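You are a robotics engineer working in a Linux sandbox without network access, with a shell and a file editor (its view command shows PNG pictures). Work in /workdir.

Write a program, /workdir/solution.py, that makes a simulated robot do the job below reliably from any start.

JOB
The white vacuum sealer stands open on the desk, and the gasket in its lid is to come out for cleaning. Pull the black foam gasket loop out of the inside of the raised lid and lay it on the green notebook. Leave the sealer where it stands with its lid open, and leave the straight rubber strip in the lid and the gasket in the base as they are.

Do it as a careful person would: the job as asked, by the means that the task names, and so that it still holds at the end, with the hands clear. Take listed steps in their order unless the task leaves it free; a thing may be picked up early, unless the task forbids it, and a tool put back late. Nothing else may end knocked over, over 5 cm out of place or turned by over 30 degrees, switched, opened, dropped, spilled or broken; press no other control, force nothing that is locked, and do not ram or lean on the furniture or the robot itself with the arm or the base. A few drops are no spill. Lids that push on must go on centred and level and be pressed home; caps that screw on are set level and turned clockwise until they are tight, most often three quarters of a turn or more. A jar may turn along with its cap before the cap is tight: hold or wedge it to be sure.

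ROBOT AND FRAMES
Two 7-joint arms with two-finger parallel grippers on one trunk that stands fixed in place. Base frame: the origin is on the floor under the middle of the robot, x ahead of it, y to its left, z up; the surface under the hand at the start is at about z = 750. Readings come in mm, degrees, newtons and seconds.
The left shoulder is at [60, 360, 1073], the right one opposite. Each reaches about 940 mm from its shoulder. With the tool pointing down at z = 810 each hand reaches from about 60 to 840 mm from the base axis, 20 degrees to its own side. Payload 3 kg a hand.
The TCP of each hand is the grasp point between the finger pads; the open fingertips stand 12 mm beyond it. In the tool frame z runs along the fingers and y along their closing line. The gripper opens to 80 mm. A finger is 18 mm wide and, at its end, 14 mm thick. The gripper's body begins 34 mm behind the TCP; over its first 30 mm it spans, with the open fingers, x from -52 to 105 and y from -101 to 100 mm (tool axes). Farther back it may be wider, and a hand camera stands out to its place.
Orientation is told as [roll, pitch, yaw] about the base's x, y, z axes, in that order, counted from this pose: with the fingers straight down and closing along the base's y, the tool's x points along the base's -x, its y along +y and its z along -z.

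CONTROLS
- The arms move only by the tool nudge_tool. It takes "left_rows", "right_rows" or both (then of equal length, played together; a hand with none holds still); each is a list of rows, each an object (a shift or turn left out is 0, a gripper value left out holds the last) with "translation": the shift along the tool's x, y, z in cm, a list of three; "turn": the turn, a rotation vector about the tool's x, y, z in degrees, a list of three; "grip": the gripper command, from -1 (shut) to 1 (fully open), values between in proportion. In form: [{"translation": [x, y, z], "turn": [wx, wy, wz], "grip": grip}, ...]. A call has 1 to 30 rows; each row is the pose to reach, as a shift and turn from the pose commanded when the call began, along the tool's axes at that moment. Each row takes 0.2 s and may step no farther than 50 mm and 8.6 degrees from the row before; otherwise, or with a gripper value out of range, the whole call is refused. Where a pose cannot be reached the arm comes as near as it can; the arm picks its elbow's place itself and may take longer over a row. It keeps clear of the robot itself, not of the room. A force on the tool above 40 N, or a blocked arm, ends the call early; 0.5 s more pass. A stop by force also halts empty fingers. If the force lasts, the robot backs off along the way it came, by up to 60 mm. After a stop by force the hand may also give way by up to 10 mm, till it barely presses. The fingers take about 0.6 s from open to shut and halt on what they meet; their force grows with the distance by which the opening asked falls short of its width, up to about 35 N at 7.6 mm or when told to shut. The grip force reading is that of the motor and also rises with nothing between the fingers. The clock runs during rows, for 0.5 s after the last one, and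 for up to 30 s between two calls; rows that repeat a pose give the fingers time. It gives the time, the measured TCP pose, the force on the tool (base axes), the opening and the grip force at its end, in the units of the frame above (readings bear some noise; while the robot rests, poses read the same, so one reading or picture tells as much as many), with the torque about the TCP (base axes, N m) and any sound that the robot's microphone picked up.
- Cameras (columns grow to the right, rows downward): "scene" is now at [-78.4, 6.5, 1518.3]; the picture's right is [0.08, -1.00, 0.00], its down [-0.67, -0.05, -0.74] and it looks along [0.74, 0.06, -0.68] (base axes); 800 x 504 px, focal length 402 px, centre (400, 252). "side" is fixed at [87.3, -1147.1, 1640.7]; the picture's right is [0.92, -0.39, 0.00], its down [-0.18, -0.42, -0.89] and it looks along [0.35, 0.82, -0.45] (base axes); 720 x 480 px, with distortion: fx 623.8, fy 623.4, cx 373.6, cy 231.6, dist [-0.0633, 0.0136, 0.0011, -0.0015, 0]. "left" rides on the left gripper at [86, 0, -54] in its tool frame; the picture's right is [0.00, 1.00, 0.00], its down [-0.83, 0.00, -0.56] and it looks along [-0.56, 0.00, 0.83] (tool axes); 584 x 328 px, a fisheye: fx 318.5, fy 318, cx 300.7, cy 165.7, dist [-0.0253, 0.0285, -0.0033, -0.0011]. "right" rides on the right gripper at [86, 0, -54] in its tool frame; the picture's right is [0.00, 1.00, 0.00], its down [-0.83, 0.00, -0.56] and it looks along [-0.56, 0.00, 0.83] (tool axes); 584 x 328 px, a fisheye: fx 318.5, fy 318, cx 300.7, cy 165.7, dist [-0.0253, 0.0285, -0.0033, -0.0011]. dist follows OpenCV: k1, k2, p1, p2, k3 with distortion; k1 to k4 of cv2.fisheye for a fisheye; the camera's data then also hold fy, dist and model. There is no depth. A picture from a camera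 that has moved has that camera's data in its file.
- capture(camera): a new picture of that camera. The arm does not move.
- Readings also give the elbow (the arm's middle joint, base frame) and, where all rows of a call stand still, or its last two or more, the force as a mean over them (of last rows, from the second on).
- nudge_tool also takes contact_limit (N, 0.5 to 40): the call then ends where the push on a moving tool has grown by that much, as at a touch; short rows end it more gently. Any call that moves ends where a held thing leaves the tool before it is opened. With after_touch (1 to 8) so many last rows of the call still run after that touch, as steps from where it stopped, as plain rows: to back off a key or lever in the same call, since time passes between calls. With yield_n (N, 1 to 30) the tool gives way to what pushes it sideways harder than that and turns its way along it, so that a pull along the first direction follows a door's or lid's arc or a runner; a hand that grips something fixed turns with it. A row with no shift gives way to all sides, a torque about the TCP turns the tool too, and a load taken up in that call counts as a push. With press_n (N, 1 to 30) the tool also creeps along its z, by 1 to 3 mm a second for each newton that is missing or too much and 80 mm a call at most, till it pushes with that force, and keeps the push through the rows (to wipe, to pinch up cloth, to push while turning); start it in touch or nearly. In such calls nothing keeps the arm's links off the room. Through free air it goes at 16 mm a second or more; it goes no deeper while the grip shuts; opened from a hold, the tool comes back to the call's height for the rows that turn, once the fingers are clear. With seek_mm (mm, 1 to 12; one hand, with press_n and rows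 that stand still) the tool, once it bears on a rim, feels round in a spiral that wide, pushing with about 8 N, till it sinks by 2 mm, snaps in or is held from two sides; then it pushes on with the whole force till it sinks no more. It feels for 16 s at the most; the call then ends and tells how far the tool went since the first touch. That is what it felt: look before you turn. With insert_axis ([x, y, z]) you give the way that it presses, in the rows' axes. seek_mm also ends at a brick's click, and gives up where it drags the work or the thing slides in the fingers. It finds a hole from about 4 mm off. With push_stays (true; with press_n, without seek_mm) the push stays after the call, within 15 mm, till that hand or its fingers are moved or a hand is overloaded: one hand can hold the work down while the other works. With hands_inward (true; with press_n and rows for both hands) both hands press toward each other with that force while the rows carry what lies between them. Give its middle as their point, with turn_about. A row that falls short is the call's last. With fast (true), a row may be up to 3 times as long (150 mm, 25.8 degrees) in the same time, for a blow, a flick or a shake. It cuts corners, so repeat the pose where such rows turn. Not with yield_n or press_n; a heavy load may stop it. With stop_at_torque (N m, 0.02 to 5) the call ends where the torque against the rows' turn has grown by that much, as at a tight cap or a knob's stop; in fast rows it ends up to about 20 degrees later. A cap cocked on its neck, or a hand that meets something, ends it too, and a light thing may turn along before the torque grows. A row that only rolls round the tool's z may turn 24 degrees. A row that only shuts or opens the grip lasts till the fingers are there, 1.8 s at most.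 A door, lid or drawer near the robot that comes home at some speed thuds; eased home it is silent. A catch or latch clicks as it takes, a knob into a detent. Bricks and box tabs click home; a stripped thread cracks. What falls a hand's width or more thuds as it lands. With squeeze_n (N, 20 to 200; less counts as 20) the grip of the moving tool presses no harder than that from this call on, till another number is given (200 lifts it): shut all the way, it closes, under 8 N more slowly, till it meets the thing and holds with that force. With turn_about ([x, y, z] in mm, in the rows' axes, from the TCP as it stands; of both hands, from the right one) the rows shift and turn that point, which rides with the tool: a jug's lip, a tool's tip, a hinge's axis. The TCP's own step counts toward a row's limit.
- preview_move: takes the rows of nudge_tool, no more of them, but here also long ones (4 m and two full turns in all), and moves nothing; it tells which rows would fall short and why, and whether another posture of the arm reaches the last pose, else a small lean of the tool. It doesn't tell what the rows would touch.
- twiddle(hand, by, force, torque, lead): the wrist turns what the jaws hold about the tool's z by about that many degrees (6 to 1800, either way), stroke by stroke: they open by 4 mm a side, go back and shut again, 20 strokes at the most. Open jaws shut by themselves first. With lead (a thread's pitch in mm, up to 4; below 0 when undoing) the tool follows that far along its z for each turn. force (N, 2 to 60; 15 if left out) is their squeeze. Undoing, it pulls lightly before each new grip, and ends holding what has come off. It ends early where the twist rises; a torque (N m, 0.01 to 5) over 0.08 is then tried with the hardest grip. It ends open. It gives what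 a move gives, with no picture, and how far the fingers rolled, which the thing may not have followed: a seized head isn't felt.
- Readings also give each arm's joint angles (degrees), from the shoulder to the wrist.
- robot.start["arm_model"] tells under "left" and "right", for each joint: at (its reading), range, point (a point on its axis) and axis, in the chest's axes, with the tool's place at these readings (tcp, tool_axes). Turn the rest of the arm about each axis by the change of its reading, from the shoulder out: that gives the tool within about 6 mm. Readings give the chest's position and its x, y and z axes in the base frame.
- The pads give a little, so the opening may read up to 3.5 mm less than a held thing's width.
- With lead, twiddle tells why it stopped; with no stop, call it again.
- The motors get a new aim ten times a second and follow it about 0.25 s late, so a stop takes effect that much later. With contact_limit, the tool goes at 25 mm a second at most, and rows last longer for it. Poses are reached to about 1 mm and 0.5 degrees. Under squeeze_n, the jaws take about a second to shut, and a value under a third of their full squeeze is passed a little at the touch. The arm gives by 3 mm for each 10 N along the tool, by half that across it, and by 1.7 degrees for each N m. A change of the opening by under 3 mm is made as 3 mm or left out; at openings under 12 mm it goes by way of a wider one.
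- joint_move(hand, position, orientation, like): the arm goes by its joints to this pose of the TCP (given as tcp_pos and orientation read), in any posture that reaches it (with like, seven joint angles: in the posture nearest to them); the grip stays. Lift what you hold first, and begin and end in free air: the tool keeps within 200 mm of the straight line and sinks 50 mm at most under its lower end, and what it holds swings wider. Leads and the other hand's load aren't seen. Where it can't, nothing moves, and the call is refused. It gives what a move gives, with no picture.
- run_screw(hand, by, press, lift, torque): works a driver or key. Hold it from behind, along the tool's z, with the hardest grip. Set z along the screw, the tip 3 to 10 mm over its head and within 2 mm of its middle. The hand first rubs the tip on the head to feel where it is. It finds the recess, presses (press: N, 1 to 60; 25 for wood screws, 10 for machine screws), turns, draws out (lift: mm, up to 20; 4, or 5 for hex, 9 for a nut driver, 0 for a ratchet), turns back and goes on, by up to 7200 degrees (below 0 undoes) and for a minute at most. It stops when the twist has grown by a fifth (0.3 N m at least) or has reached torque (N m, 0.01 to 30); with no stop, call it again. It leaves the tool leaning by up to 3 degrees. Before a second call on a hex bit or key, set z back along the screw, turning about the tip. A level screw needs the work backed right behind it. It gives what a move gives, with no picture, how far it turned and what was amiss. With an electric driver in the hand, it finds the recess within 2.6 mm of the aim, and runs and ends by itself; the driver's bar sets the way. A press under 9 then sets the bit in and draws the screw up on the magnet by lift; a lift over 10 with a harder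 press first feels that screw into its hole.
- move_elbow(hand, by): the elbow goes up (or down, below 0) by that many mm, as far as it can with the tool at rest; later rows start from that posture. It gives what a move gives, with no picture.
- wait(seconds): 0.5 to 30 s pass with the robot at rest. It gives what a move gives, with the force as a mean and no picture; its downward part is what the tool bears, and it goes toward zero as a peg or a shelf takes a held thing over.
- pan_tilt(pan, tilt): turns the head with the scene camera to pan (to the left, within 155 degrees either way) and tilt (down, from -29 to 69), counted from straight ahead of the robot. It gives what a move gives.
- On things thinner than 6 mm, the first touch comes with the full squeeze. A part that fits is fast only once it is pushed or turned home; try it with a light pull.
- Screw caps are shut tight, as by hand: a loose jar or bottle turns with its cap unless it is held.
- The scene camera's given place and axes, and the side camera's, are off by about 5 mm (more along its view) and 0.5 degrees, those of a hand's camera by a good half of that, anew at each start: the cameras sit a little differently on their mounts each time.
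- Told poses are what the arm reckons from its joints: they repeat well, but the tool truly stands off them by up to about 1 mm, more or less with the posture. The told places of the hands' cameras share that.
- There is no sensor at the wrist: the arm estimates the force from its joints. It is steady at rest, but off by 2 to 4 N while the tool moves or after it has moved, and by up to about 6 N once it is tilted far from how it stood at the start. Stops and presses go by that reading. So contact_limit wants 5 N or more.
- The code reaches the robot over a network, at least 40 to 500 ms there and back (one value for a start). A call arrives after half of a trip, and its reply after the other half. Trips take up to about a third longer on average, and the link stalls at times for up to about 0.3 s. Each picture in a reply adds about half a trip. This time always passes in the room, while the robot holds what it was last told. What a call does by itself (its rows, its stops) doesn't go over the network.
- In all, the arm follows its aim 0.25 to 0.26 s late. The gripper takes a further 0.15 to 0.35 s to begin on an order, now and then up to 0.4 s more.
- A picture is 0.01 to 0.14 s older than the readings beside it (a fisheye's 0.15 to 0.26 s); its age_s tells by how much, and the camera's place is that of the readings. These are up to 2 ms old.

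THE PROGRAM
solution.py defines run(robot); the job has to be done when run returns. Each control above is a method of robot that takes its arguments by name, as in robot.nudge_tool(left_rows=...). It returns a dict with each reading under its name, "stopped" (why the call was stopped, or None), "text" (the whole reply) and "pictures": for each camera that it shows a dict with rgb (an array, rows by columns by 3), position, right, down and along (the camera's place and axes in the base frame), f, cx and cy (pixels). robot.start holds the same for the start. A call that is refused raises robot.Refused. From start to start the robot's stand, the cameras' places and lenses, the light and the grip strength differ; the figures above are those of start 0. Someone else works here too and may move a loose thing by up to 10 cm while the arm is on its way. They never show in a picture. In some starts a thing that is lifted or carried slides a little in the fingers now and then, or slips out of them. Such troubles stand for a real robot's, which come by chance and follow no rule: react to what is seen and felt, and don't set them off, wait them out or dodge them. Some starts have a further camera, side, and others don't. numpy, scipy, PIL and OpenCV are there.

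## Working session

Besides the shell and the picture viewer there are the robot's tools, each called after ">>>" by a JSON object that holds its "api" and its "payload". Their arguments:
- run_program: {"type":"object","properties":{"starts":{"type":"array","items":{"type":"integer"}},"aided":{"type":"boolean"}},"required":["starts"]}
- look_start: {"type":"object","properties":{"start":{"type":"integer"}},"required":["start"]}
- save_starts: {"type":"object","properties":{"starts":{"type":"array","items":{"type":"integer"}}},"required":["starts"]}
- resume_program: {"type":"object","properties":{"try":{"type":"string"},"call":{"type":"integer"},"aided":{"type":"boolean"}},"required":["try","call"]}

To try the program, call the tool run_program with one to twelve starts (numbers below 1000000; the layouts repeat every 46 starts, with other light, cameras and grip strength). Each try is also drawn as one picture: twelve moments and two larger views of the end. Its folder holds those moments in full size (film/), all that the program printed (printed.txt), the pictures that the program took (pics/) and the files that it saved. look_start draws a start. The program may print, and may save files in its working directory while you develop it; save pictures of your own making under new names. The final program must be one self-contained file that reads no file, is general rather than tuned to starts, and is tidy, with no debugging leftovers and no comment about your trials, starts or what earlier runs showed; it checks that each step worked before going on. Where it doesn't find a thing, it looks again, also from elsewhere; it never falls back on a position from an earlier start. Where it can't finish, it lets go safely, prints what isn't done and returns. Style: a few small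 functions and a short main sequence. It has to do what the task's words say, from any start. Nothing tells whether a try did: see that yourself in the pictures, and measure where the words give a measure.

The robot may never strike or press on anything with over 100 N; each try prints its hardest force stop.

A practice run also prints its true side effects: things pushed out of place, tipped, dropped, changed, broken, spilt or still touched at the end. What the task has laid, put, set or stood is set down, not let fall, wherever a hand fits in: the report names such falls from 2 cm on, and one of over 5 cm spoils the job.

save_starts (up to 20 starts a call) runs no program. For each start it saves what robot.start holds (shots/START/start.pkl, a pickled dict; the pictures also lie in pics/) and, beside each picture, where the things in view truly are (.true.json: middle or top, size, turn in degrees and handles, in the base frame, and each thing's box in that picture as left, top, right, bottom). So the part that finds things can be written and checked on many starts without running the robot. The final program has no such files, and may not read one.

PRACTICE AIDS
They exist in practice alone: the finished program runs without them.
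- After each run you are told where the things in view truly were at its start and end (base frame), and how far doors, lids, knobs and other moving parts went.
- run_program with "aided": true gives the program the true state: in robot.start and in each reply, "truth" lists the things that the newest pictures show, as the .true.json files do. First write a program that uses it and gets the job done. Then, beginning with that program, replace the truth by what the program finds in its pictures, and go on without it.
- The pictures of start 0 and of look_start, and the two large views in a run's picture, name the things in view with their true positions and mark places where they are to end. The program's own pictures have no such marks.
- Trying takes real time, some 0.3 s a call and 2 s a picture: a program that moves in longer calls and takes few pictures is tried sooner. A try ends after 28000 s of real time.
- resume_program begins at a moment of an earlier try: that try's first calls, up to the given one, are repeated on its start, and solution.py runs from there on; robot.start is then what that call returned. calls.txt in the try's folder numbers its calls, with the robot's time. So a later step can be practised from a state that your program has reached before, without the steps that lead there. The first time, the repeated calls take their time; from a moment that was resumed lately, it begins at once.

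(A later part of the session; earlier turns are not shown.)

```bash
cd /workdir && python3 -c "
import json,pickle,os
allnames={}
for s in sorted(int(x) for x in os.listdir('shots')):
  names={}
  for c in ['scene','left','right','side']:
    try: d=json.load(open(f'shots/{s}/pics/000_{c}.true.json'))
    except: continue
    for t in d['things']: 
      names[t['name']]=t
  st=pickle.load(open(f'shots/{s}/start.pkl','rb'))
  l=names.get('sealer lid',{})
  print(s, len(st['pictures']), st['head pan, tilt'], l.get('pivot'), l.get('axis'), l.get('now'), names.get('notebook',{}).get('centre'), names.get('notebook',{}).get('yaw'), round(st['pictures']['scene']['f']), round(st['pictures']['left']['f']),st['pictures']['left']['rgb'].shape)
  for n,t in names.items():
    if n not in allnames and l: allnames[n]=(s,l['pivot'],t)
for n,(s,p,t) in allnames.items():
  if ' key' in n: continue
  print(s,[round(a-b+c) for a,b,c in zip(t['centre'],p,[749,16,784])],{k:v for k,v in t.items() if k not in('box','moves')})
" | cut -c1-330
```

```text
0 4 [4.3, 42.5] [749.0, 16.0, 784.0] [-0.13, 0.99, 0.0] 93.0 None None 402 318 (328, 584, 3)
1 4 [-15.2, 51.7] [799.0, -34.0, 784.0] [-0.13, 0.99, 0.0] 93.0 None None 300 318 (328, 584, 3)
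2 4 [0.6, 38.3] [799.0, 66.0, 784.0] [-0.13, 0.99, 0.0] 93.0 [540.0, -70.0, 756.0] -90.0 330 318 (328, 584, 3)
3 4 [-2.1, 43.1] [849.0, 16.0, 784.0] [-0.13, 0.99, 0.0] 93.0 None None 334 318 (328, 584, 3)
4 4 [5.7, 28.5] [799.0, 16.0, 784.0] [-0.13, 0.99, 0.0] 93.0 [540.0, -120.0, 756.0] -90.0 392 318 (328, 584, 3)
5 4 [11.8, 29.4] [749.0, 16.0, 784.0] [-0.13, 0.99, 0.0] 93.0 [490.0, -120.0, 756.0] -90.0 306 318 (328, 584, 3)
6 4 [17.2, 29.0] [799.0, -34.0, 784.0] [-0.13, 0.99, 0.0] 93.0 None None 311 318 (328, 584, 3)
7 4 [0.8, 38.2] [799.0, 66.0, 784.0] [-0.13, 0.99, 0.0] 93.0 [540.0, -70.0, 756.0] -90.0 365 318 (328, 584, 3)
8 4 [-7.9, 43.4] [849.0, 16.0, 784.0] [-0.13, 0.99, 0.0] 93.0 [590.0, -120.0, 756.0] -90.0 361 318 (328, 584, 3)
9 4 [19.9, 43.9] [799.0, 16.0, 784.0] [-0.13, 0.99, 0.0] 93.0 None None 340 318 (328, 584, 3)
10 4 [8.3, 41.5] [749.0, 16.0, 784.0] [-0.13, 0.99, 0.0] 93.0 None None 345 318 (328, 584, 3)
11 4 [-9.9, 51.2] [799.0, -34.0, 784.0] [-0.13, 0.99, 0.0] 93.0 None None 334 318 (328, 584, 3)
12 4 [5.4, 49.5] [799.0, 66.0, 784.0] [-0.13, 0.99, 0.0] 93.0 [540.0, -70.0, 756.0] -90.0 366 318 (328, 584, 3)
13 4 [21.6, 34.3] [849.0, 16.0, 784.0] [-0.13, 0.99, 0.0] 93.0 None None 303 318 (328, 584, 3)
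14 4 [13.7, 43.7] [799.0, 16.0, 784.0] [-0.13, 0.99, 0.0] 93.0 [540.0, -120.0, 756.0] -90.0 338 318 (328, 584, 3)
15 4 [-3.1, 35.4] [749.0, 16.0, 784.0] [-0.13, 0.99, 0.0] 93.0 None None 311 318 (328, 584, 3)
16 4 [-16.6, 51.0] [799.0, -34.0, 784.0] [-0.13, 0.99, 0.0] 93.0 [540.0, -170.0, 756.0] -90.0 402 318 (328, 584, 3)
17 4 [-1.6, 40.7] [799.0, 66.0, 784.0] [-0.13, 0.99, 0.0] 93.0 None None 364 318 (328, 584, 3)
18 4 [-15.5, 48.1] [849.0, 16.0, 784.0] [-0.13, 0.99, 0.0] 93.0 [590.0, -120.0, 756.0] -90.0 302 318 (328, 584, 3)
19 4 [7.1, 51.0] [799.0, 16.0, 784.0] [-0.13, 0.99, 0.0] 93.0 [540.0, -120.0, 756.0] -90.0 371 318 (328, 584, 3)
20 4 [0.5, 38.9] [749.0, 16.0, 784.0] [-0.13, 0.99, 0.0] 93.0 [490.0, -120.0, 756.0] -90.0 391 318 (328, 584, 3)
21 4 [10.3, 54.4] [799.0, -34.0, 784.0] [-0.13, 0.99, 0.0] 93.0 None None 302 318 (328, 584, 3)
22 4 [21.6, 31.1] [799.0, 66.0, 784.0] [-0.13, 0.99, 0.0] 93.0 [540.0, -70.0, 756.0] -90.0 304 318 (328, 584, 3)
23 4 [-8.0, 32.0] [849.0, 16.0, 784.0] [-0.13, 0.99, 0.0] 93.0 [590.0, -120.0, 756.0] -90.0 380 318 (328, 584, 3)
24 4 [-7.2, 40.0] [799.0, 16.0, 784.0] [-0.13, 0.99, 0.0] 93.0 None None 298 318 (328, 584, 3)
25 4 [12.0, 35.3] [749.0, 16.0, 784.0] [-0.13, 0.99, 0.0] 93.0 None None 344 318 (328, 584, 3)
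26 4 [-14.1, 29.9] [799.0, -34.0, 784.0] [-0.13, 0.99, 0.0] 93.0 None None 383 318 (328, 584, 3)
27 4 [-17.2, 52.0] [799.0, 66.0, 784.0] [-0.13, 0.99, 0.0] 93.0 [540.0, -70.0, 756.0] -90.0 304 318 (328, 584, 3)
28 4 [5.9, 29.3] [849.0, 16.0, 784.0] [-0.13, 0.99, 0.0] 93.0 [590.0, -120.0, 756.0] -90.0 362 318 (328, 584, 3)
29 4 [-9.2, 50.4] [799.0, 16.0, 784.0] [-0.13, 0.99, 0.0] 93.0 [540.0, -120.0, 756.0] -90.0 323 318 (328, 584, 3)
30 4 [11.0, 39.7] [749.0, 16.0, 784.0] [-0.13, 0.99, 0.0] 93.0 None None 365 318 (328, 584, 3)
31 4 [-20.0, 32.6] [799.0, -34.0, 784.0] [-0.13, 0.99, 0.0] 93.0 [540.0, -170.0, 756.0] -90.0 305 318 (328, 584, 3)
32 4 [7.8, 44.7] [799.0, 66.0, 784.0] [-0.13, 0.99, 0.0] 93.0 [540.0, -70.0, 756.0] -90.0 408 318 (328, 584, 3)
33 4 [-16.3, 31.4] [849.0, 16.0, 784.0] [-0.13, 0.99, 0.0] 93.0 [590.0, -120.0, 756.0] -90.0 330 318 (328, 584, 3)
34 4 [1.4, 27.3] [799.0, 16.0, 784.0] [-0.13, 0.99, 0.0] 93.0 None None 342 318 (328, 584, 3)
35 4 [-20.2, 30.9] [799.0, -34.0, 784.0] [-0.13, 0.99, 0.0] 93.0 None None 315 318 (328, 584, 3)
36 4 [3.7, 40.7] [799.0, 66.0, 784.0] [-0.13, 0.99, 0.0] 93.0 None None 395 318 (328, 584, 3)
37 4 [-11.3, 35.0] [849.0, 16.0, 784.0] [-0.13, 0.99, 0.0] 93.0 [590.0, -120.0, 756.0] -90.0 346 318 (328, 584, 3)
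38 4 [21.9, 40.1] [799.0, 16.0, 784.0] [-0.13, 0.99, 0.0] 93.0 [540.0, -120.0, 756.0] -90.0 325 318 (328, 584, 3)
39 4 [-12.0, 47.2] [849.0, 16.0, 784.0] [-0.13, 0.99, 0.0] 93.0 [590.0, -120.0, 756.0] -90.0 325 318 (328, 584, 3)
40 4 [-1.1, 43.6] [799.0, 16.0, 784.0] [-0.13, 0.99, 0.0] 93.0 None None 405 318 (328, 584, 3)
41 4 [-18.8, 45.2] [799.0, 16.0, 784.0] [-0.13, 0.99, 0.0] 93.0 [540.0, -120.0, 756.0] -90.0 307 318 (328, 584, 3)
42 4 [-11.3, 45.2] [799.0, 16.0, 784.0] [-0.13, 0.99, 0.0] 93.0 None None 341 318 (328, 584, 3)
43 4 [-6.2, 38.3] [799.0, 16.0, 784.0] [-0.13, 0.99, 0.0] 93.0 [540.0, -120.0, 756.0] -90.0 356 318 (328, 584, 3)
44 4 [17.4, 39.4] [799.0, 16.0, 784.0] [-0.13, 0.99, 0.0] 93.0 None None 356 318 (328, 584, 3)
45 4 [21.3, 34.6] [799.0, 16.0, 784.0] [-0.13, 0.99, 0.0] 93.0 [540.0, -120.0, 756.0] -90.0 329 318 (328, 584, 3)
46 4 [1.2, 35.3] [749.0, 16.0, 784.0] [-0.13, 0.99, 0.0] 93.0 None None 328 318 (328, 584, 3)
47 4 [11.7, 33.2] [799.0, -34.0, 784.0] [-0.13, 0.99, 0.0] 93.0 None None 377 318 (328, 584, 3)
48 4 [19.8, 43.0] [799.0, 66.0, 784.0] [-0.13, 0.99, 0.0] 93.0 [540.0, -70.0, 756.0] -90.0 331 318 (328, 584, 3)
1000 4 [17.5, 43.3] [799.0, 16.0, 784.0] [-0.13, 0.99, 0.0] 93.0 [540.0, -120.0, 756.0] -90.0 318 318 (328, 584, 3)
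20001 4 [15.5, 52.3] [849.0, 16.0, 784.0] [-0.13, 0.99, 0.0] 93.0 [590.0, -120.0, 756.0] -90.0 355 318 (328, 584, 3)
345678 4 [-13.2, 27.9] [799.0, 16.0, 784.0] [-0.13, 0.99, 0.0] 93.0 None None 332 318 (328, 584, 3)
0 [763, 18, 815] {'name': 'sealer lid', 'centre': [763.0, 18.0, 815.0], 'handles': [[762.0, 17.0, 846.0]], 'axis': [-0.13, 0.99, 0.0], 'pivot': [749.0, 16.0, 784.0], 'now': 93.0, 'shut_open': [0.0, 93.0]}
0 [581, 367, 783] {'name': 'pink mouse top button', 'centre': [581.0, 367.0, 783.0], 'axis': [0.0, 0.0, -1.0], 'now': -0.0, 'shut_open': [0.0, 1.0]}
0 [568, 317, 751] {'name': 'round mouse mat', 'centre': [568.0, 317.0, 751.0], 'size': [200.0, 200.0, 2.0], 'yaw': -90.0, 'tilt': 0, 'foot_top_z': [750.0, 752.0]}
0 [579, 355, 769] {'name': 'pink mouse', 'centre': [579.0, 355.0, 769.0], 'size': [65.0, 114.0, 34.0], 'yaw': -8.0, 'tilt': 0, 'foot_top_z': [752.0, 786.0]}
0 [771, -108, 829] {'name': 'rubber sealing strip length', 'centre': [771.0, -108.0, 829.0], 'axis': [-0.06, -0.01, -1.0], 'pivot': [768.0, -88.0, 829.0], 'now': -0.0, 'shut_open': [0.0, 50.0]}
0 [570, 389, 774] {'name': 'pink mouse left button', 'centre': [570.0, 389.0, 774.0], 'axis': [0.0, 0.0, -1.0], 'now': -0.0, 'shut_open': [0.0, 1.0]}
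2 [490, -120, 756] {'name': 'notebook', 'centre': [540.0, -70.0, 756.0], 'size': [155.0, 210.0, 13.0], 'yaw': -90.0, 'tilt': 0, 'foot_top_z': [750.0, 763.0]}
5 [820, 247, 1013] {'name': 'stained hand towel', 'centre': [820.0, 247.0, 1013.0], 'corners': [[933.0, 100.0, 1010.0], [735.0, 410.0, 992.0], [699.0, 387.0, 898.0], [892.0, 80.0, 894.0]], 'top_z': 1161.0, 'own_corners': [[699.0, 387.0, 898.0], [892.0, 80.0, 894.0], [923.0, 100.0, 846.0], [736.0, 404.0, 842.0]], 'lies_open': 0.1
6 [549, 354, 772] {'name': 'pink mouse rear side button', 'centre': [599.0, 304.0, 772.0], 'axis': [0.99, -0.14, 0.0], 'now': -0.0, 'shut_open': [0.0, 1.0]}
8 [598, 385, 774] {'name': 'pink mouse right button', 'centre': [698.0, 385.0, 774.0], 'axis': [0.0, 0.0, -1.0], 'now': -0.0, 'shut_open': [0.0, 1.0]}
8 [754, 16, 829] {'name': 'rubber sealing strip', 'centre': [854.0, 16.0, 829.0], 'size': [41.0, 8.0, 7.0], 'yaw': -82.0, 'tilt': 87, 'foot_top_z': [824.0, 833.0]}
8 [587, 68, 751] {'name': 'scrap of tape', 'centre': [687.0, 68.0, 751.0], 'size': [20.0, 11.0, 1.0], 'yaw': -70.0, 'tilt': 0, 'foot_top_z': [750.0, 751.0]}
13 [584, 392, 772] {'name': 'pink mouse wheel', 'centre': [684.0, 392.0, 772.0], 'axis': [0.99, -0.14, 0.0], 'pivot': [684.0, 392.0, 772.0], 'now': 0.0, 'shut_open': [0.0, 360.0]}
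23 [551, 369, 771] {'name': 'pink mouse front side button', 'centre': [651.0, 369.0, 771.0], 'axis': [0.99, -0.14, 0.0], 'now': -0.0, 'shut_open': [0.0, 1.0]}
29 [500, -474, 753] {'name': 'new sealing strip length', 'centre': [550.0, -474.0, 753.0], 'axis': [1.0, 0.0, 0.0], 'pivot': [550.0, -495.0, 753.0], 'now': -0.0, 'shut_open': [0.0, 50.0]}
1000 [743, -166, 768] {'name': 'right release button', 'centre': [793.0, -166.0, 768.0], 'axis': [-0.13, 0.99, 0.0], 'now': -0.0, 'shut_open': [0.0, 3.0]}
```

```bash
mkdir -p /workdir/dev && cd /workdir && cat > dev/lib.py <<'EOF'
import json, pickle
import numpy as np, cv2
from scipy.spatial.transform import Rotation as Rot

DOWN = np.diag([-1.0, 1.0, -1.0])
UP = np.array([0, 0, 1.0])
def rot_of(rpy): return Rot.from_euler('xyz', rpy, degrees=True).as_matrix() @ DOWN
def rpy_of(R): return Rot.from_matrix(R @ DOWN).as_euler('xyz', degrees=True)
def unit(v): v = np.asarray(v, float); return v / np.linalg.norm(v)

class Arm:
    def __init__(s, robot, hand):
        s.robot, s.hand, s.r = robot, hand, robot.start
        s.p, s.R = s.pose()
    def pose(s): return np.array(s.r[s.hand + '_tcp_pos']), rot_of(s.r[s.hand + '_orientation'])
    def log(s, tag=''):
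        r, h = s.r, s.hand
        print(tag, h, 't', r['time_s'], r[h+'_tcp_pos'], r[h+'_orientation'], 'F', r[h+'_ft_force'], 'gap', r[h+'_finger_gap'], r[h+'_gripper_force'], 'q', r[h+'_joint angles'], 'stop', r['stopped'], list(r.get('pictures') or []))
    def rows(s, p, R, step=40, deg=8, grip=None):
        d = s.R.T @ (np.asarray(p) - s.p); w = Rot.from_matrix(s.R.T @ R).as_rotvec(degrees=True)
        n = int(max(1, np.ceil(np.linalg.norm(d) / step), np.ceil(np.linalg.norm(w) / deg)))
        rows = [dict(translation=(d * k / n / 10).tolist(), turn=(w * k / n).tolist()) for k in range(1, n + 1)]
        if grip is not None:
            for r in rows: r['grip'] = grip
        return rows
    def move(s, p, R=None, step=40, deg=8, grip=None, **kw):
        R = s.R if R is None else R
        p = np.asarray(p, float)
        while True:
            rows = s.rows(p, R, step, deg, grip)
            part = rows[:30]
            s.r = s.robot.nudge_tool(**{s.hand + '_rows': part}, **kw)
            if s.r['stopped']:
                s.p, s.R = s.pose(); s.log('STOPPED'); print(s.r['text'][:600]); return False
            s.p = s.p + s.R @ np.array(part[-1]['translation']) * 10
            s.R = s.R @ Rot.from_rotvec(part[-1]['turn'], degrees=True).as_matrix()
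            if len(rows) <= 30: break
        s.log(); return True
    def jmove(s, p, R, **kw):
        s.r = s.robot.joint_move(hand=s.hand, position=[float(v) for v in p], orientation=[float(v) for v in rpy_of(R)], **kw)
        s.p, s.R = s.pose(); s.log('J')
    def grip(s, g, n=4, **kw):
        s.r = s.robot.nudge_tool(**{s.hand + '_rows': [dict(grip=g)] * n}, **kw); s.log('G')

def truth(r, name):
    t = r['truth']
    t = t['things'] if isinstance(t, dict) else t
    for x in t:
        if x['name'] == name: return x
EOF
cat > dev/e1.py <<'EOF'
def run(robot):
    print(type(robot.start['truth']))
    lid = truth(robot.start, 'sealer lid')
    o = np.array(lid['pivot']); yaw = 7.6
    Rz = Rot.from_euler('z', yaw, degrees=True).as_matrix()
    L = Arm(robot, 'left'); A = Arm(robot, 'right')
    L.move([450, 400, 1050])
    def view(u, pitch, dist, dz=0):
        R = rot_of([0, pitch, yaw])
        look = R @ np.array([-0.563, 0, 0.826])
        cam = o + Rz @ np.array([0, u, 28 + dz]) - look * dist
        A.move(cam - R @ np.array([86, 0, -54]), R)
        if u == 0 and pitch == -30: print(A.r['text'])
        for t in A.r['truth']:
            if 'key' not in t['name'] and 'mouse' not in t['name']: print('    ', t)
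    view(0, -30, 230)
    view(0, -45, 170)
    view(0, -45, 135)
    view(-130, -45, 135)
    view(-130, -52, 125)
    view(-200, -52, 135)
    view(-130, -30, 190)
    view(-130, -10, 210)
    view(0, -10, 210)
EOF
cat dev/lib.py dev/e1.py > solution.py
```

```text
(no output)
```

>>> {"api": "run_program", "payload": {"starts": [0], "aided": true}}

```text
start 0: the program ran to its end; ended at 18 s after 10 calls; force stops 0; side effects: none; picture: runs/004_start0/film.png
truly, at the start (base frame, mm): sealer lid middle [763.0, 18.0, 815.0], turned to 93.0 degrees (shut 0.0, open 93.0); pink mouse top button middle [581.0, 367.0, 783.0], slid to -0.0 (shut 0.0, open 1.0); function one key middle [683.0, 355.0, 861.0], slid to -0.0 (shut 0.0, open 3.0); escape key middle [662.0, 387.0, 861.0], slid to -0.0 (shut 0.0, open 3.0); function two key middle [693.0, 339.0, 861.0], slid to -0.0 (shut 0.0, open 3.0); round mouse mat middle [568.0, 317.0, 751.0], turned -90.0 degrees; function three key middle [703.0, 323.0, 861.0], slid to -0.0 (shut 0.0, open 3.0); pink mouse middle [579.0, 355.0, 769.0], turned -8.0 degrees; one key middle [668.0, 368.0, 840.0], slid to -0.0 (shut 0.0, open 3.0); two key middle [678.0, 352.0, 840.0], slid to -0.0 (shut 0.0, open 3.0); function four key middle [713.0, 307.0, 861.0], slid to -0.0 (shut 0.0, open 3.0); grave key middle [658.0, 384.0, 840.0], slid to -0.0 (shut 0.0, open 3.0); three key middle [688.0, 336.0, 840.0], slid to -0.0 (shut 0.0, open 3.0); rubber sealing strip length middle [771.0, -108.0, 829.0], turned to -0.0 degrees (shut 0.0, open 50.0); four key middle [699.0, 320.0, 840.0], slid to -0.0 (shut 0.0, open 3.0); pink mouse left button middle [570.0, 389.0, 774.0], slid to -0.0 (shut 0.0,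 open 1.0)
truly, at the end (base frame, mm): sealer lid middle [763.0, 18.0, 815.0], turned to 93.0 degrees (shut 0.0, open 93.0); rubber sealing strip middle [754.0, 17.0, 829.0], turned -82.0 degrees; rubber sealing strip length middle [749.0, 58.0, 829.0], turned to 0.2 degrees (shut 0.0, open 50.0); rubber sealing strip length middle [760.0, -25.0, 829.0], turned to 0.2 degrees (shut 0.0, open 50.0); upper foam gasket middle [754.0, 16.0, 809.0], turned -82.0 degrees; rubber sealing strip length middle [743.0, 100.0, 829.0], turned to 0.0 degrees (shut 0.0, open 50.0); rubber sealing strip length middle [765.0, -67.0, 829.0], turned to 0.0 degrees (shut 0.0, open 50.0); lower foam gasket middle [725.0, 13.0, 781.0], turned -82.0 degrees; vacuum sealer middle [720.0, 12.0, 768.0], turned -82.0 degrees; rubber sealing strip length middle [737.0, 141.0, 829.0], turned to -0.0 degrees (shut 0.0, open 50.0); rubber sealing strip length middle [771.0, -108.0, 829.0], turned to -0.0 degrees (shut 0.0, open 50.0); pause key middle [837.0, 110.0, 861.0], slid to -0.0 (shut 0.0, open 3.0); scroll lock key middle [827.0, 126.0, 861.0], slid to -0.0 (shut 0.0, open 3.0); page up key middle [833.0, 107.0, 840.0], slid to -0.0 (shut 0.0, open 3.0); num lock key middle [846.0, 87.0, 840.0], slid to -0.0 (shut 0.0, open 3.0); home key middle [823.0, 123.0, 840.0], slid to -0.0 (shut 0.0, open 3.0)
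truly, parts that move: sealer lid turns from 0 (shut) to 93 (open) degrees: 93 at the start, 93 to 93 on the way, 93 at the end; pink mouse top button slides from 0 (shut) to 1 (open) mm: -0 at the start, -0 to -0 on the way, -0 at the end; function one key slides from 0 (shut) to 3 (open) mm: -0 at the start, -0 to -0 on the way, -0 at the end; escape key slides from 0 (shut) to 3 (open) mm: -0 at the start, -0 to -0 on the way, -0 at the end; function two key slides from 0 (shut) to 3 (open) mm: -0 at the start, -0 to -0 on the way, -0 at the end; function three key slides from 0 (shut) to 3 (open) mm: -0 at the start, -0 to -0 on the way, -0 at the end; one key slides from 0 (shut) to 3 (open) mm: -0 at the start, -0 to -0 on the way, -0 at the end; two key slides from 0 (shut) to 3 (open) mm: -0 at the start, -0 to -0 on the way, -0 at the end
 'now': -0.0, 'shut_open': [0.0, 22.0]}
     {'name': 'library card', 'centre': [869.0, -242.0, 789.0], 'size': [86.0, 54.0, 1.0], 'yaw': -95.0, 'tilt': 57, 'foot_top_z': [753.0, 825.0]}
     {'name': 'rubber sealing strip length', 'centre': [743.0, 100.0, 829.0], 'moves': 'turns', 'axis': [0.06, 0.01, 1.0], 'pivot': [746.0, 79.0, 829.0], 'now': 0.0, 'shut_open': [0.0, 50.0]}
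 right t 17.8 [697.4, 8.7, 923.4] [0.1, -10.2, 7.4] F [-3.1, -1.7, 1.1] gap 80.2 0.1 q [21.0, 38.1, 11.9, 88.5, -15.6, 45.5, 32.6] stop None []
     {'name': 'sealer lid', 'centre': [763.0, 18.0, 815.0], 'handles': [[762.0, 17.0, 846.0]], 'moves': 'turns', 'axis': [-0.13, 0.99, 0.0], 'pivot': [749.0, 16.0, 784.0], 'now': 93.0, 'shut_open': [0.0, 93.0]}
     {'name': 'rubber sealing strip', 'centre': [754.0, 17.0, 829.0], 'size': [41.0, 8.0, 7.0], 'yaw': -82.0, 'tilt': 87, 'foot_top_z': [824.0, 833.0]}
     {'name': 'rubber sealing strip length', 'centre': [749.0, 58.0, 829.0], 'moves': 'turns', 'axis': [0.06, 0.01, 1.0], 'pivot': [752.0, 37.0, 829.0], 'now': 0.2, 'shut_open': [0.0, 50.0]}
     {'name': 'rubber sealing strip length', 'centre': [760.0, -25.0, 829.0], 'moves': 'turns', 'axis': [-0.06, -0.01, -1.0], 'pivot': [757.0, -4.0, 829.0], 'now': 0.2, 'shut_open': [0.0, 50.0]}
     {'name': 'upper foam gasket', 'centre': [754.0, 16.0, 809.0], 'size': [308.0, 25.0, 6.0], 'yaw': -82.0, 'tilt': 87, 'foot_top_z': [796.0, 821.0]}
     {'name': 'rubber sealing strip length', 'centre': [743.0, 100.0, 829.0], 'moves': 'turns', 'axis': [0.06, 0.01, 1.0], 'pivot': [746.0, 79.0, 829.0], 'now': 0.0, 'shut_open': [0.0, 50.0]}
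     {'name': 'rubber sealing strip length', 'centre': [765.0, -67.0, 829.0], 'moves': 'turns', 'axis': [-0.06, -0.01, -1.0], 'pivot': [763.0, -46.0, 829.0], 'now': 0.0, 'shut_open': [0.0, 50.0]}
     {'name': 'lower foam gasket', 'centre': [725.0, 13.0, 781.0], 'size': [308.0, 25.0, 5.0], 'yaw': -82.0, 'tilt': 0, 'foot_top_z': [778.0, 783.0]}
     {'name': 'vacuum sealer', 'centre': [720.0, 12.0, 768.0], 'size': [356.0, 66.0, 32.0], 'yaw': -82.0, 'tilt': 0, 'foot_top_z': [751.0, 784.0]}
     {'name': 'rubber sealing strip length', 'centre': [737.0, 141.0, 829.0], 'moves': 'turns', 'axis': [0.06, 0.01, 1.0], 'pivot': [740.0, 121.0, 829.0], 'now': -0.0, 'shut_open': [0.0, 50.0]}
     {'name': 'rubber sealing strip length', 'centre': [771.0, -108.0, 829.0], 'moves': 'turns', 'axis': [-0.06, -0.01, -1.0], 'pivot': [768.0, -88.0, 829.0], 'now': -0.0, 'shut_open': [0.0, 50.0]}
```

```bash
cd /workdir && ls -R runs/004_start0; cat runs/004_start0/calls.txt | cut -c1-300; grep -v "^     {" runs/004_start0/printed.txt | cut -c1-250; grep "^     {" runs/004_start0/printed.txt | grep -i -E "gasket|sealer|button" | sort | uniq
```

```text
runs/004_start0:
calls.txt
film
film.png
pics
printed.txt
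solution.py

runs/004_start0/film:
00_0s.png
01_0s.png
02_6s.png
03_6s.png
04_6s.png
05_12s.png
06_12s.png
07_18s.png
08_18s.png
09_18s.png
10_18s.png
11_18s.png

runs/004_start0/pics:
000_left.json
000_left.png
000_right.json
000_right.png
000_scene.json
000_scene.png
000_side.json
000_side.png
1 1.7 s nudge_tool
2 4.7 s nudge_tool
3 6.1 s nudge_tool
4 7.1 s nudge_tool
5 8.8 s nudge_tool
6 10.6 s nudge_tool
7 11.8 s nudge_tool
8 14.0 s nudge_tool
9 15.4 s nudge_tool
10 17.8 s nudge_tool
<class 'list'>
 left t 1.7 [449.3, 400.5, 1050.8] [-0.2, -0.1, -0.1] F [-1.6, 0.8, -2.3] gap 80.2 0.1 q [0.1, -26.3, -5.9, 148.5, -2.9, 57.7, -3.7] stop None []
 right t 4.7 [644.9, 1.4, 908.1] [-0.3, -30.0, 7.8] F [-1.1, 0.7, -0.2] gap 80.2 0.1 q [36.3, 28.4, -6.4, 113.0, -38.5, 14.2, 59.2] stop None []
time_s: 4.7
left_tcp_pos: [449.9, 400.1, 1050.0]
left_orientation: [0.0, 0.0, 0.0]
left_ft_force: [-0.1, -0.4, -1.4]
left_moment: [-0.09, 0.06, 0.04]
left_finger_gap: 80.2
left_gripper_force: 0.1
left_joint angles: [0.1, -26.2, -5.7, 148.4, -3.0, 57.6, -3.4]
left_elbow: [-6.0, 368.1, 1392.9]
right_tcp_pos: [644.9, 1.4, 908.1]
right_orientation: [-0.3, -30.0, 7.8]
right_ft_force: [-1.1, 0.7, -0.2]
right_moment: [-0.15, -0.03, -0.45]
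right_finger_gap: 80.2
right_gripper_force: 0.1
right_joint angles: [36.3, 28.4, -6.4, 113.0, -38.5, 14.2, 59.2]
right_elbow: [244.8, -235.9, 1312.0]
right joints allow a turn about the tool's z of: [130.0, -280.0]
chest position: [-0.0, 0.1, 1073.0]
chest axes: [[1.0, 0.0, 0.0], [0.0, 1.0, 0.0], [0.0, 0.0, 1.0]]
head pan, tilt: [4.3, 42.5]
 right t 6.1 [682.1, 6.6, 866.0] [0.1, -45.0, 7.7] F [-0.6, -0.5, -0.3] gap 80.2 0.1 q [63.5, 47.8, -43.3, 104.8, -57.2, -8.1, 94.2] stop None []
 right t 7.1 [715.0, 11.4, 859.6] [0.0, -45.0, 7.8] F [-0.6, -0.3, -0.9] gap 80.2 0.0 q [53.8, 48.9, -33.9, 97.6, -55.4, -3.8, 88.1] stop None []
 right t 8.8 [733.2, -118.8, 859.8] [0.1, -45.0, 7.7] F [-1.0, 0.9, 0.1] gap 80.2 0.1 q [53.7, 51.9, -47.9, 105.8, -54.6, -21.5, 86.2] stop None []
 right t 10.6 [737.7, -117.3, 855.5] [0.2, -52.1, 7.6] F [-0.5, -1.6, -1.9] gap 80.2 0.1 q [63.6, 64.6, -59.6, 108.1, -36.5, -31.7, 83.9] stop None []
 right t 11.8 [737.0, -187.5, 856.1] [0.0, -52.1, 7.8] F [0.3, 0.7, -1.3] gap 80.2 0.1 q [45.9, 50.4, -38.8, 116.5, -17.7, -32.9, 44.4] stop None []
 right t 14.0 [697.9, -121.8, 890.1] [0.0, -30.0, 7.8] F [-1.4, 0.1, -0.2] gap 80.2 0.0 q [23.4, 29.7, -5.8, 116.3, -30.4, 5.5, 40.8] stop None []
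 right t 15.4 [714.2, -119.3, 924.1] [0.2, -10.0, 7.4] F [-2.1, -1.2, -0.5] gap 80.2 0.2 q [9.5, 31.2, 12.3, 100.3, -12.9, 39.9, 21.3] stop None []
 right t 17.8 [697.4, 8.7, 923.4] [0.1, -10.2, 7.4] F [-3.1, -1.7, 1.1] gap 80.2 0.1 q [21.0, 38.1, 11.9, 88.5, -15.6, 45.5, 32.6] stop None []
     {'name': 'lower foam gasket', 'centre': [725.0, 13.0, 781.0], 'size': [308.0, 25.0, 5.0], 'yaw': -82.0, 'tilt': 0, 'foot_top_z': [778.0, 783.0]}
     {'name': 'right release button', 'centre': [743.0, -166.0, 768.0], 'moves': 'slides', 'axis': [-0.13, 0.99, 0.0], 'now': -0.0, 'shut_open': [0.0, 3.0]}
     {'name': 'sealer lid', 'centre': [763.0, 18.0, 815.0], 'handles': [[762.0, 17.0, 846.0]], 'moves': 'turns', 'axis': [-0.13, 0.99, 0.0], 'pivot': [749.0, 16.0, 784.0], 'now': 93.0, 'shut_open': [0.0, 93.0]}
     {'name': 'upper foam gasket', 'centre': [754.0, 16.0, 809.0], 'size': [308.0, 25.0, 6.0], 'yaw': -82.0, 'tilt': 87, 'foot_top_z': [796.0, 821.0]}
     {'name': 'vacuum sealer', 'centre': [720.0, 12.0, 768.0], 'size': [356.0, 66.0, 32.0], 'yaw': -82.0, 'tilt': 0, 'foot_top_z': [751.0, 784.0]}
```

View /workdir/runs/004_start0/film.png

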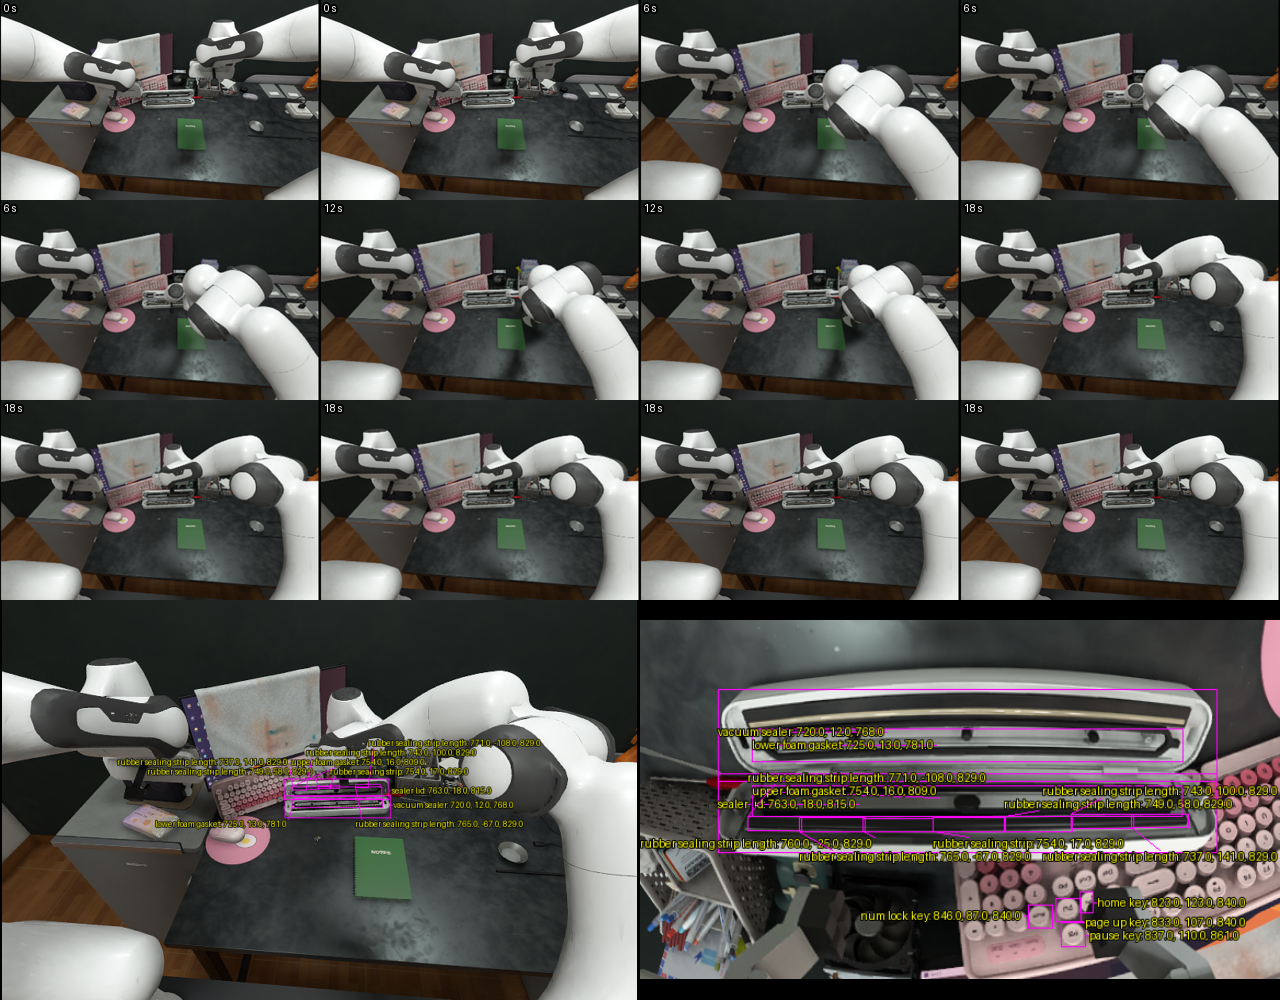

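```bash
cd /workdir && python3 - <<'EOF'
s=open('dev/e1.py').read()
s=s.replace("""        if u == 0 and pitch == -30: print(A.r['text'])
        for t in A.r['truth']:
            if 'key' not in t['name'] and 'mouse' not in t['name']: print('    ', t)
""","""        robot.wait(seconds=0.5)
        r = robot.capture(camera='right')
        print(r['text'][:200])
""")
s+="    view(120, -45, 135)\n"
open('dev/e1.py','w').write(s)
EOF
cat dev/lib.py dev/e1.py > solution.py
```

```text
(no output)
```

>>> {"api": "run_program", "payload": {"starts": [0], "aided": true}}

```text
start 0: the program ran to its end; ended at 39 s after 31 calls; force stops 0; side effects: none; picture: runs/005_start0/film.png
truly, at the start (base frame, mm): sealer lid middle [763.0, 18.0, 815.0], turned to 93.0 degrees (shut 0.0, open 93.0); pink mouse top button middle [581.0, 367.0, 783.0], slid to -0.0 (shut 0.0, open 1.0); function one key middle [683.0, 355.0, 861.0], slid to -0.0 (shut 0.0, open 3.0); escape key middle [662.0, 387.0, 861.0], slid to -0.0 (shut 0.0, open 3.0); function two key middle [693.0, 339.0, 861.0], slid to -0.0 (shut 0.0, open 3.0); round mouse mat middle [568.0, 317.0, 751.0], turned -90.0 degrees; function three key middle [703.0, 323.0, 861.0], slid to -0.0 (shut 0.0, open 3.0); pink mouse middle [579.0, 355.0, 769.0], turned -8.0 degrees; one key middle [668.0, 368.0, 840.0], slid to -0.0 (shut 0.0, open 3.0); two key middle [678.0, 352.0, 840.0], slid to -0.0 (shut 0.0, open 3.0); function four key middle [713.0, 307.0, 861.0], slid to -0.0 (shut 0.0, open 3.0); grave key middle [658.0, 384.0, 840.0], slid to -0.0 (shut 0.0, open 3.0); three key middle [688.0, 336.0, 840.0], slid to -0.0 (shut 0.0, open 3.0); rubber sealing strip length middle [771.0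, -108.0, 829.0], turned to -0.0 degrees (shut 0.0, open 50.0); four key middle [699.0, 320.0, 840.0], slid to -0.0 (shut 0.0, open 3.0); pink mouse left button middle [570.0, 389.0, 774.0], slid to -0.0 (shut 0.0, open 1.0)
truly, at the end (base frame, mm): sealer lid middle [763.0, 18.0, 815.0], turned to 93.0 degrees (shut 0.0, open 93.0); rubber sealing strip length middle [737.0, 141.0, 829.0], turned to -0.0 degrees (shut 0.0, open 50.0); rubber sealing strip length middle [743.0, 100.0, 829.0], turned to 0.0 degrees (shut 0.0, open 50.0); rubber sealing strip length middle [749.0, 58.0, 829.0], turned to 0.2 degrees (shut 0.0, open 50.0); equals key middle [780.0, 192.0, 840.0], slid to -0.0 (shut 0.0, open 3.0); right bracket key middle [781.0, 181.0, 822.0], slid to -0.0 (shut 0.0, open 3.0); backspace key middle [795.0, 168.0, 840.0], slid to -0.0 (shut 0.0, open 3.0); left bracket key middle [771.0, 197.0, 822.0], slid to -0.0 (shut 0.0, open 3.0); function eleven key middle [794.0, 178.0, 861.0], slid to -0.0 (shut 0.0, open 3.0); function ten key middle [784.0, 194.0, 861.0], slid to -0.0 (shut 0.0, open 3.0); backslash key middle [794.0, 161.0, 822.0], slid to -0.0 (shut 0.0, open 3.0); minus key middle [770.0, 208.0, 840.0], slid to -0.0 (shut 0.0, open 3.0); function twelve key middle [804.0, 162.0, 861.0], slid to -0.0 (shut 0.0, open 3.0); quote key middle [770.0, 191.0, 803.0], slid to -0.0 (shut 0.0, open 3.0); function nine key middle [774.0, 210.0, 861.0], slid to -0.0 (shut 0.0, open 3.0); p key middle [761.0, 213.0, 822.0], slid to -0.0 (shut 0.0, open 3.0)
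truly, parts that move: sealer lid turns from 0 (shut) to 93 (open) degrees: 93 at the start, 93 to 93 on the way, 93 at the end; pink mouse top button slides from 0 (shut) to 1 (open) mm: -0 at the start, -0 to -0 on the way, -0 at the end; function one key slides from 0 (shut) to 3 (open) mm: -0 at the start, -0 to -0 on the way, -0 at the end; escape key slides from 0 (shut) to 3 (open) mm: -0 at the start, -0 to -0 on the way, -0 at the end; function two key slides from 0 (shut) to 3 (open) mm: -0 at the start, -0 to -0 on the way, -0 at the end; function three key slides from 0 (shut) to 3 (open) mm: -0 at the start, -0 to -0 on the way, -0 at the end; one key slides from 0 (shut) to 3 (open) mm: -0 at the start, -0 to -0 on the way, -0 at the end; two key slides from 0 (shut) to 3 (open) mm: -0 at the start, -0 to -0 on the way, -0 at the end
<class 'list'>
 left t 1.7 [449.3, 400.5, 1050.8] [-0.2, -0.1, -0.1] F [-1.6, 0.8, -2.3] gap 80.2 0.1 q [0.1, -26.3, -5.9, 148.5, -2.9, 57.7, -3.7] stop None []
 right t 4.7 [644.9, 1.4, 908.1] [-0.3, -30.0, 7.8] F [-1.1, 0.7, -0.2] gap 80.2 0.1 q [36.3, 28.4, -6.4, 113.0, -38.5, 14.2, 59.2] stop None []
taken
 right t 8.5 [682.3, 6.2, 864.6] [0.0, -45.1, 7.4] F [-1.3, 0.4, 0.1] gap 80.2 0.0 q [63.6, 48.1, -43.4, 104.7, -56.9, -7.9, 94.4] stop None []
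taken
 right t 11.2 [715.7, 11.8, 859.1] [0.0, -45.0, 7.5] F [-1.5, -1.1, 0.6] gap 80.2 0.1 q [53.9, 49.1, -33.9, 97.5, -55.1, -3.5, 88.1] stop None []
taken
 right t 15.3 [733.4, -116.7, 859.0] [0.0, -45.0, 7.4] F [-0.9, 0.0, -0.7] gap 80.2 0.0 q [53.8, 52.1, -47.8, 105.5, -54.4, -21.0, 86.5] stop None []
taken
 right t 18.9 [737.7, -117.1, 854.4] [0.0, -52.1, 7.6] F [-1.4, 0.9, -1.3] gap 80.2 0.1 q [63.7, 64.8, -59.7, 108.0, -36.6, -31.5, 84.2] stop None []
taken
 right t 21.9 [736.5, -187.0, 855.8] [0.1, -52.1, 7.6] F [-1.2, -0.5, -0.9] gap 80.2 0.2 q [45.7, 50.3, -38.3, 116.6, -17.2, -32.9, 43.8] stop None []
taken
 right t 25.8 [697.8, -121.5, 890.5] [0.0, -30.2, 7.6] F [-0.8, -0.5, -0.1] gap 80.2 0.1 q [24.3, 29.6, -6.7, 116.4, -29.9, 5.2, 40.9] stop None []
taken
 right t 29.0 [713.7, -119.1, 923.7] [-0.2, -9.9, 7.8] F [-0.8, -1.0, -0.5] gap 80.2 0.0 q [10.0, 31.2, 11.8, 100.3, -12.9, 40.0, 21.1] stop None []
taken
 right t 33.1 [697.2, 7.9, 923.8] [-0.2, -10.1, 7.7] F [-1.4, -1.5, 0.7] gap 80.2 0.0 q [21.3, 38.0, 11.5, 88.5, -15.5, 45.7, 32.1] stop None []
taken
 right t 36.6 [701.0, 129.2, 861.0] [0.1, -45.1, 7.4] F [0.6, -1.9, -0.4] gap 80.2 0.0 q [54.5, 53.5, -23.5, 84.1, -45.0, 10.8, 80.8] stop None []
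taken
```

```bash
cd /workdir && ls runs/005_start0/pics; cat > dev/mont.py <<'EOF'
import sys,cv2,numpy as np
# mont.py out scale cols rot files...
out,scale,cols,rot=sys.argv[1],float(sys.argv[2]),int(sys.argv[3]),int(sys.argv[4])
ims=[]
for f in sys.argv[5:]:
    i=cv2.imread(f)
    if rot: i=np.ascontiguousarray(np.rot90(i,rot))
    i=cv2.resize(i,None,fx=scale,fy=scale,interpolation=cv2.INTER_CUBIC if scale>1 else cv2.INTER_AREA)
    cv2.putText(i,'/'.join(f.split('/')[-3::2]),(5,15),0,0.5,(0,255,255),1)
    ims.append(i)
H=max(i.shape[0] for i in ims);W=max(i.shape[1] for i in ims)
ims=[cv2.copyMakeBorder(i,0,H-i.shape[0],0,W-i.shape[1],0) for i in ims]
while len(ims)%cols: ims.append(np.zeros_like(ims[0]))
cv2.imwrite(out,np.vstack([np.hstack(ims[r:r+cols]) for r in range(0,len(ims),cols)]))
EOF
F=($(ls runs/005_start0/pics/*right.png | tail -10)); python3 dev/mont.py /tmp/a.png 2.5 1 2 ${F[0]} ${F[2]};  python3 dev/mont.py /tmp/b.png 2.5 1 2 ${F[4]} ${F[5]}; python3 dev/mont.py /tmp/c.png 2.5 1 2 ${F[7]} ${F[9]}
```

```text
000_left.json
000_left.png
000_right.json
000_right.png
000_scene.json
000_scene.png
000_side.json
000_side.png
005_right.json
005_right.png
008_right.json
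008_right.png
012_right.json
012_right.png
016_right.json
016_right.png
019_right.json
019_right.png
023_right.json
023_right.png
027_right.json
027_right.png
030_right.json
030_right.png
034_right.json
034_right.png
037_right.json
037_right.png
```

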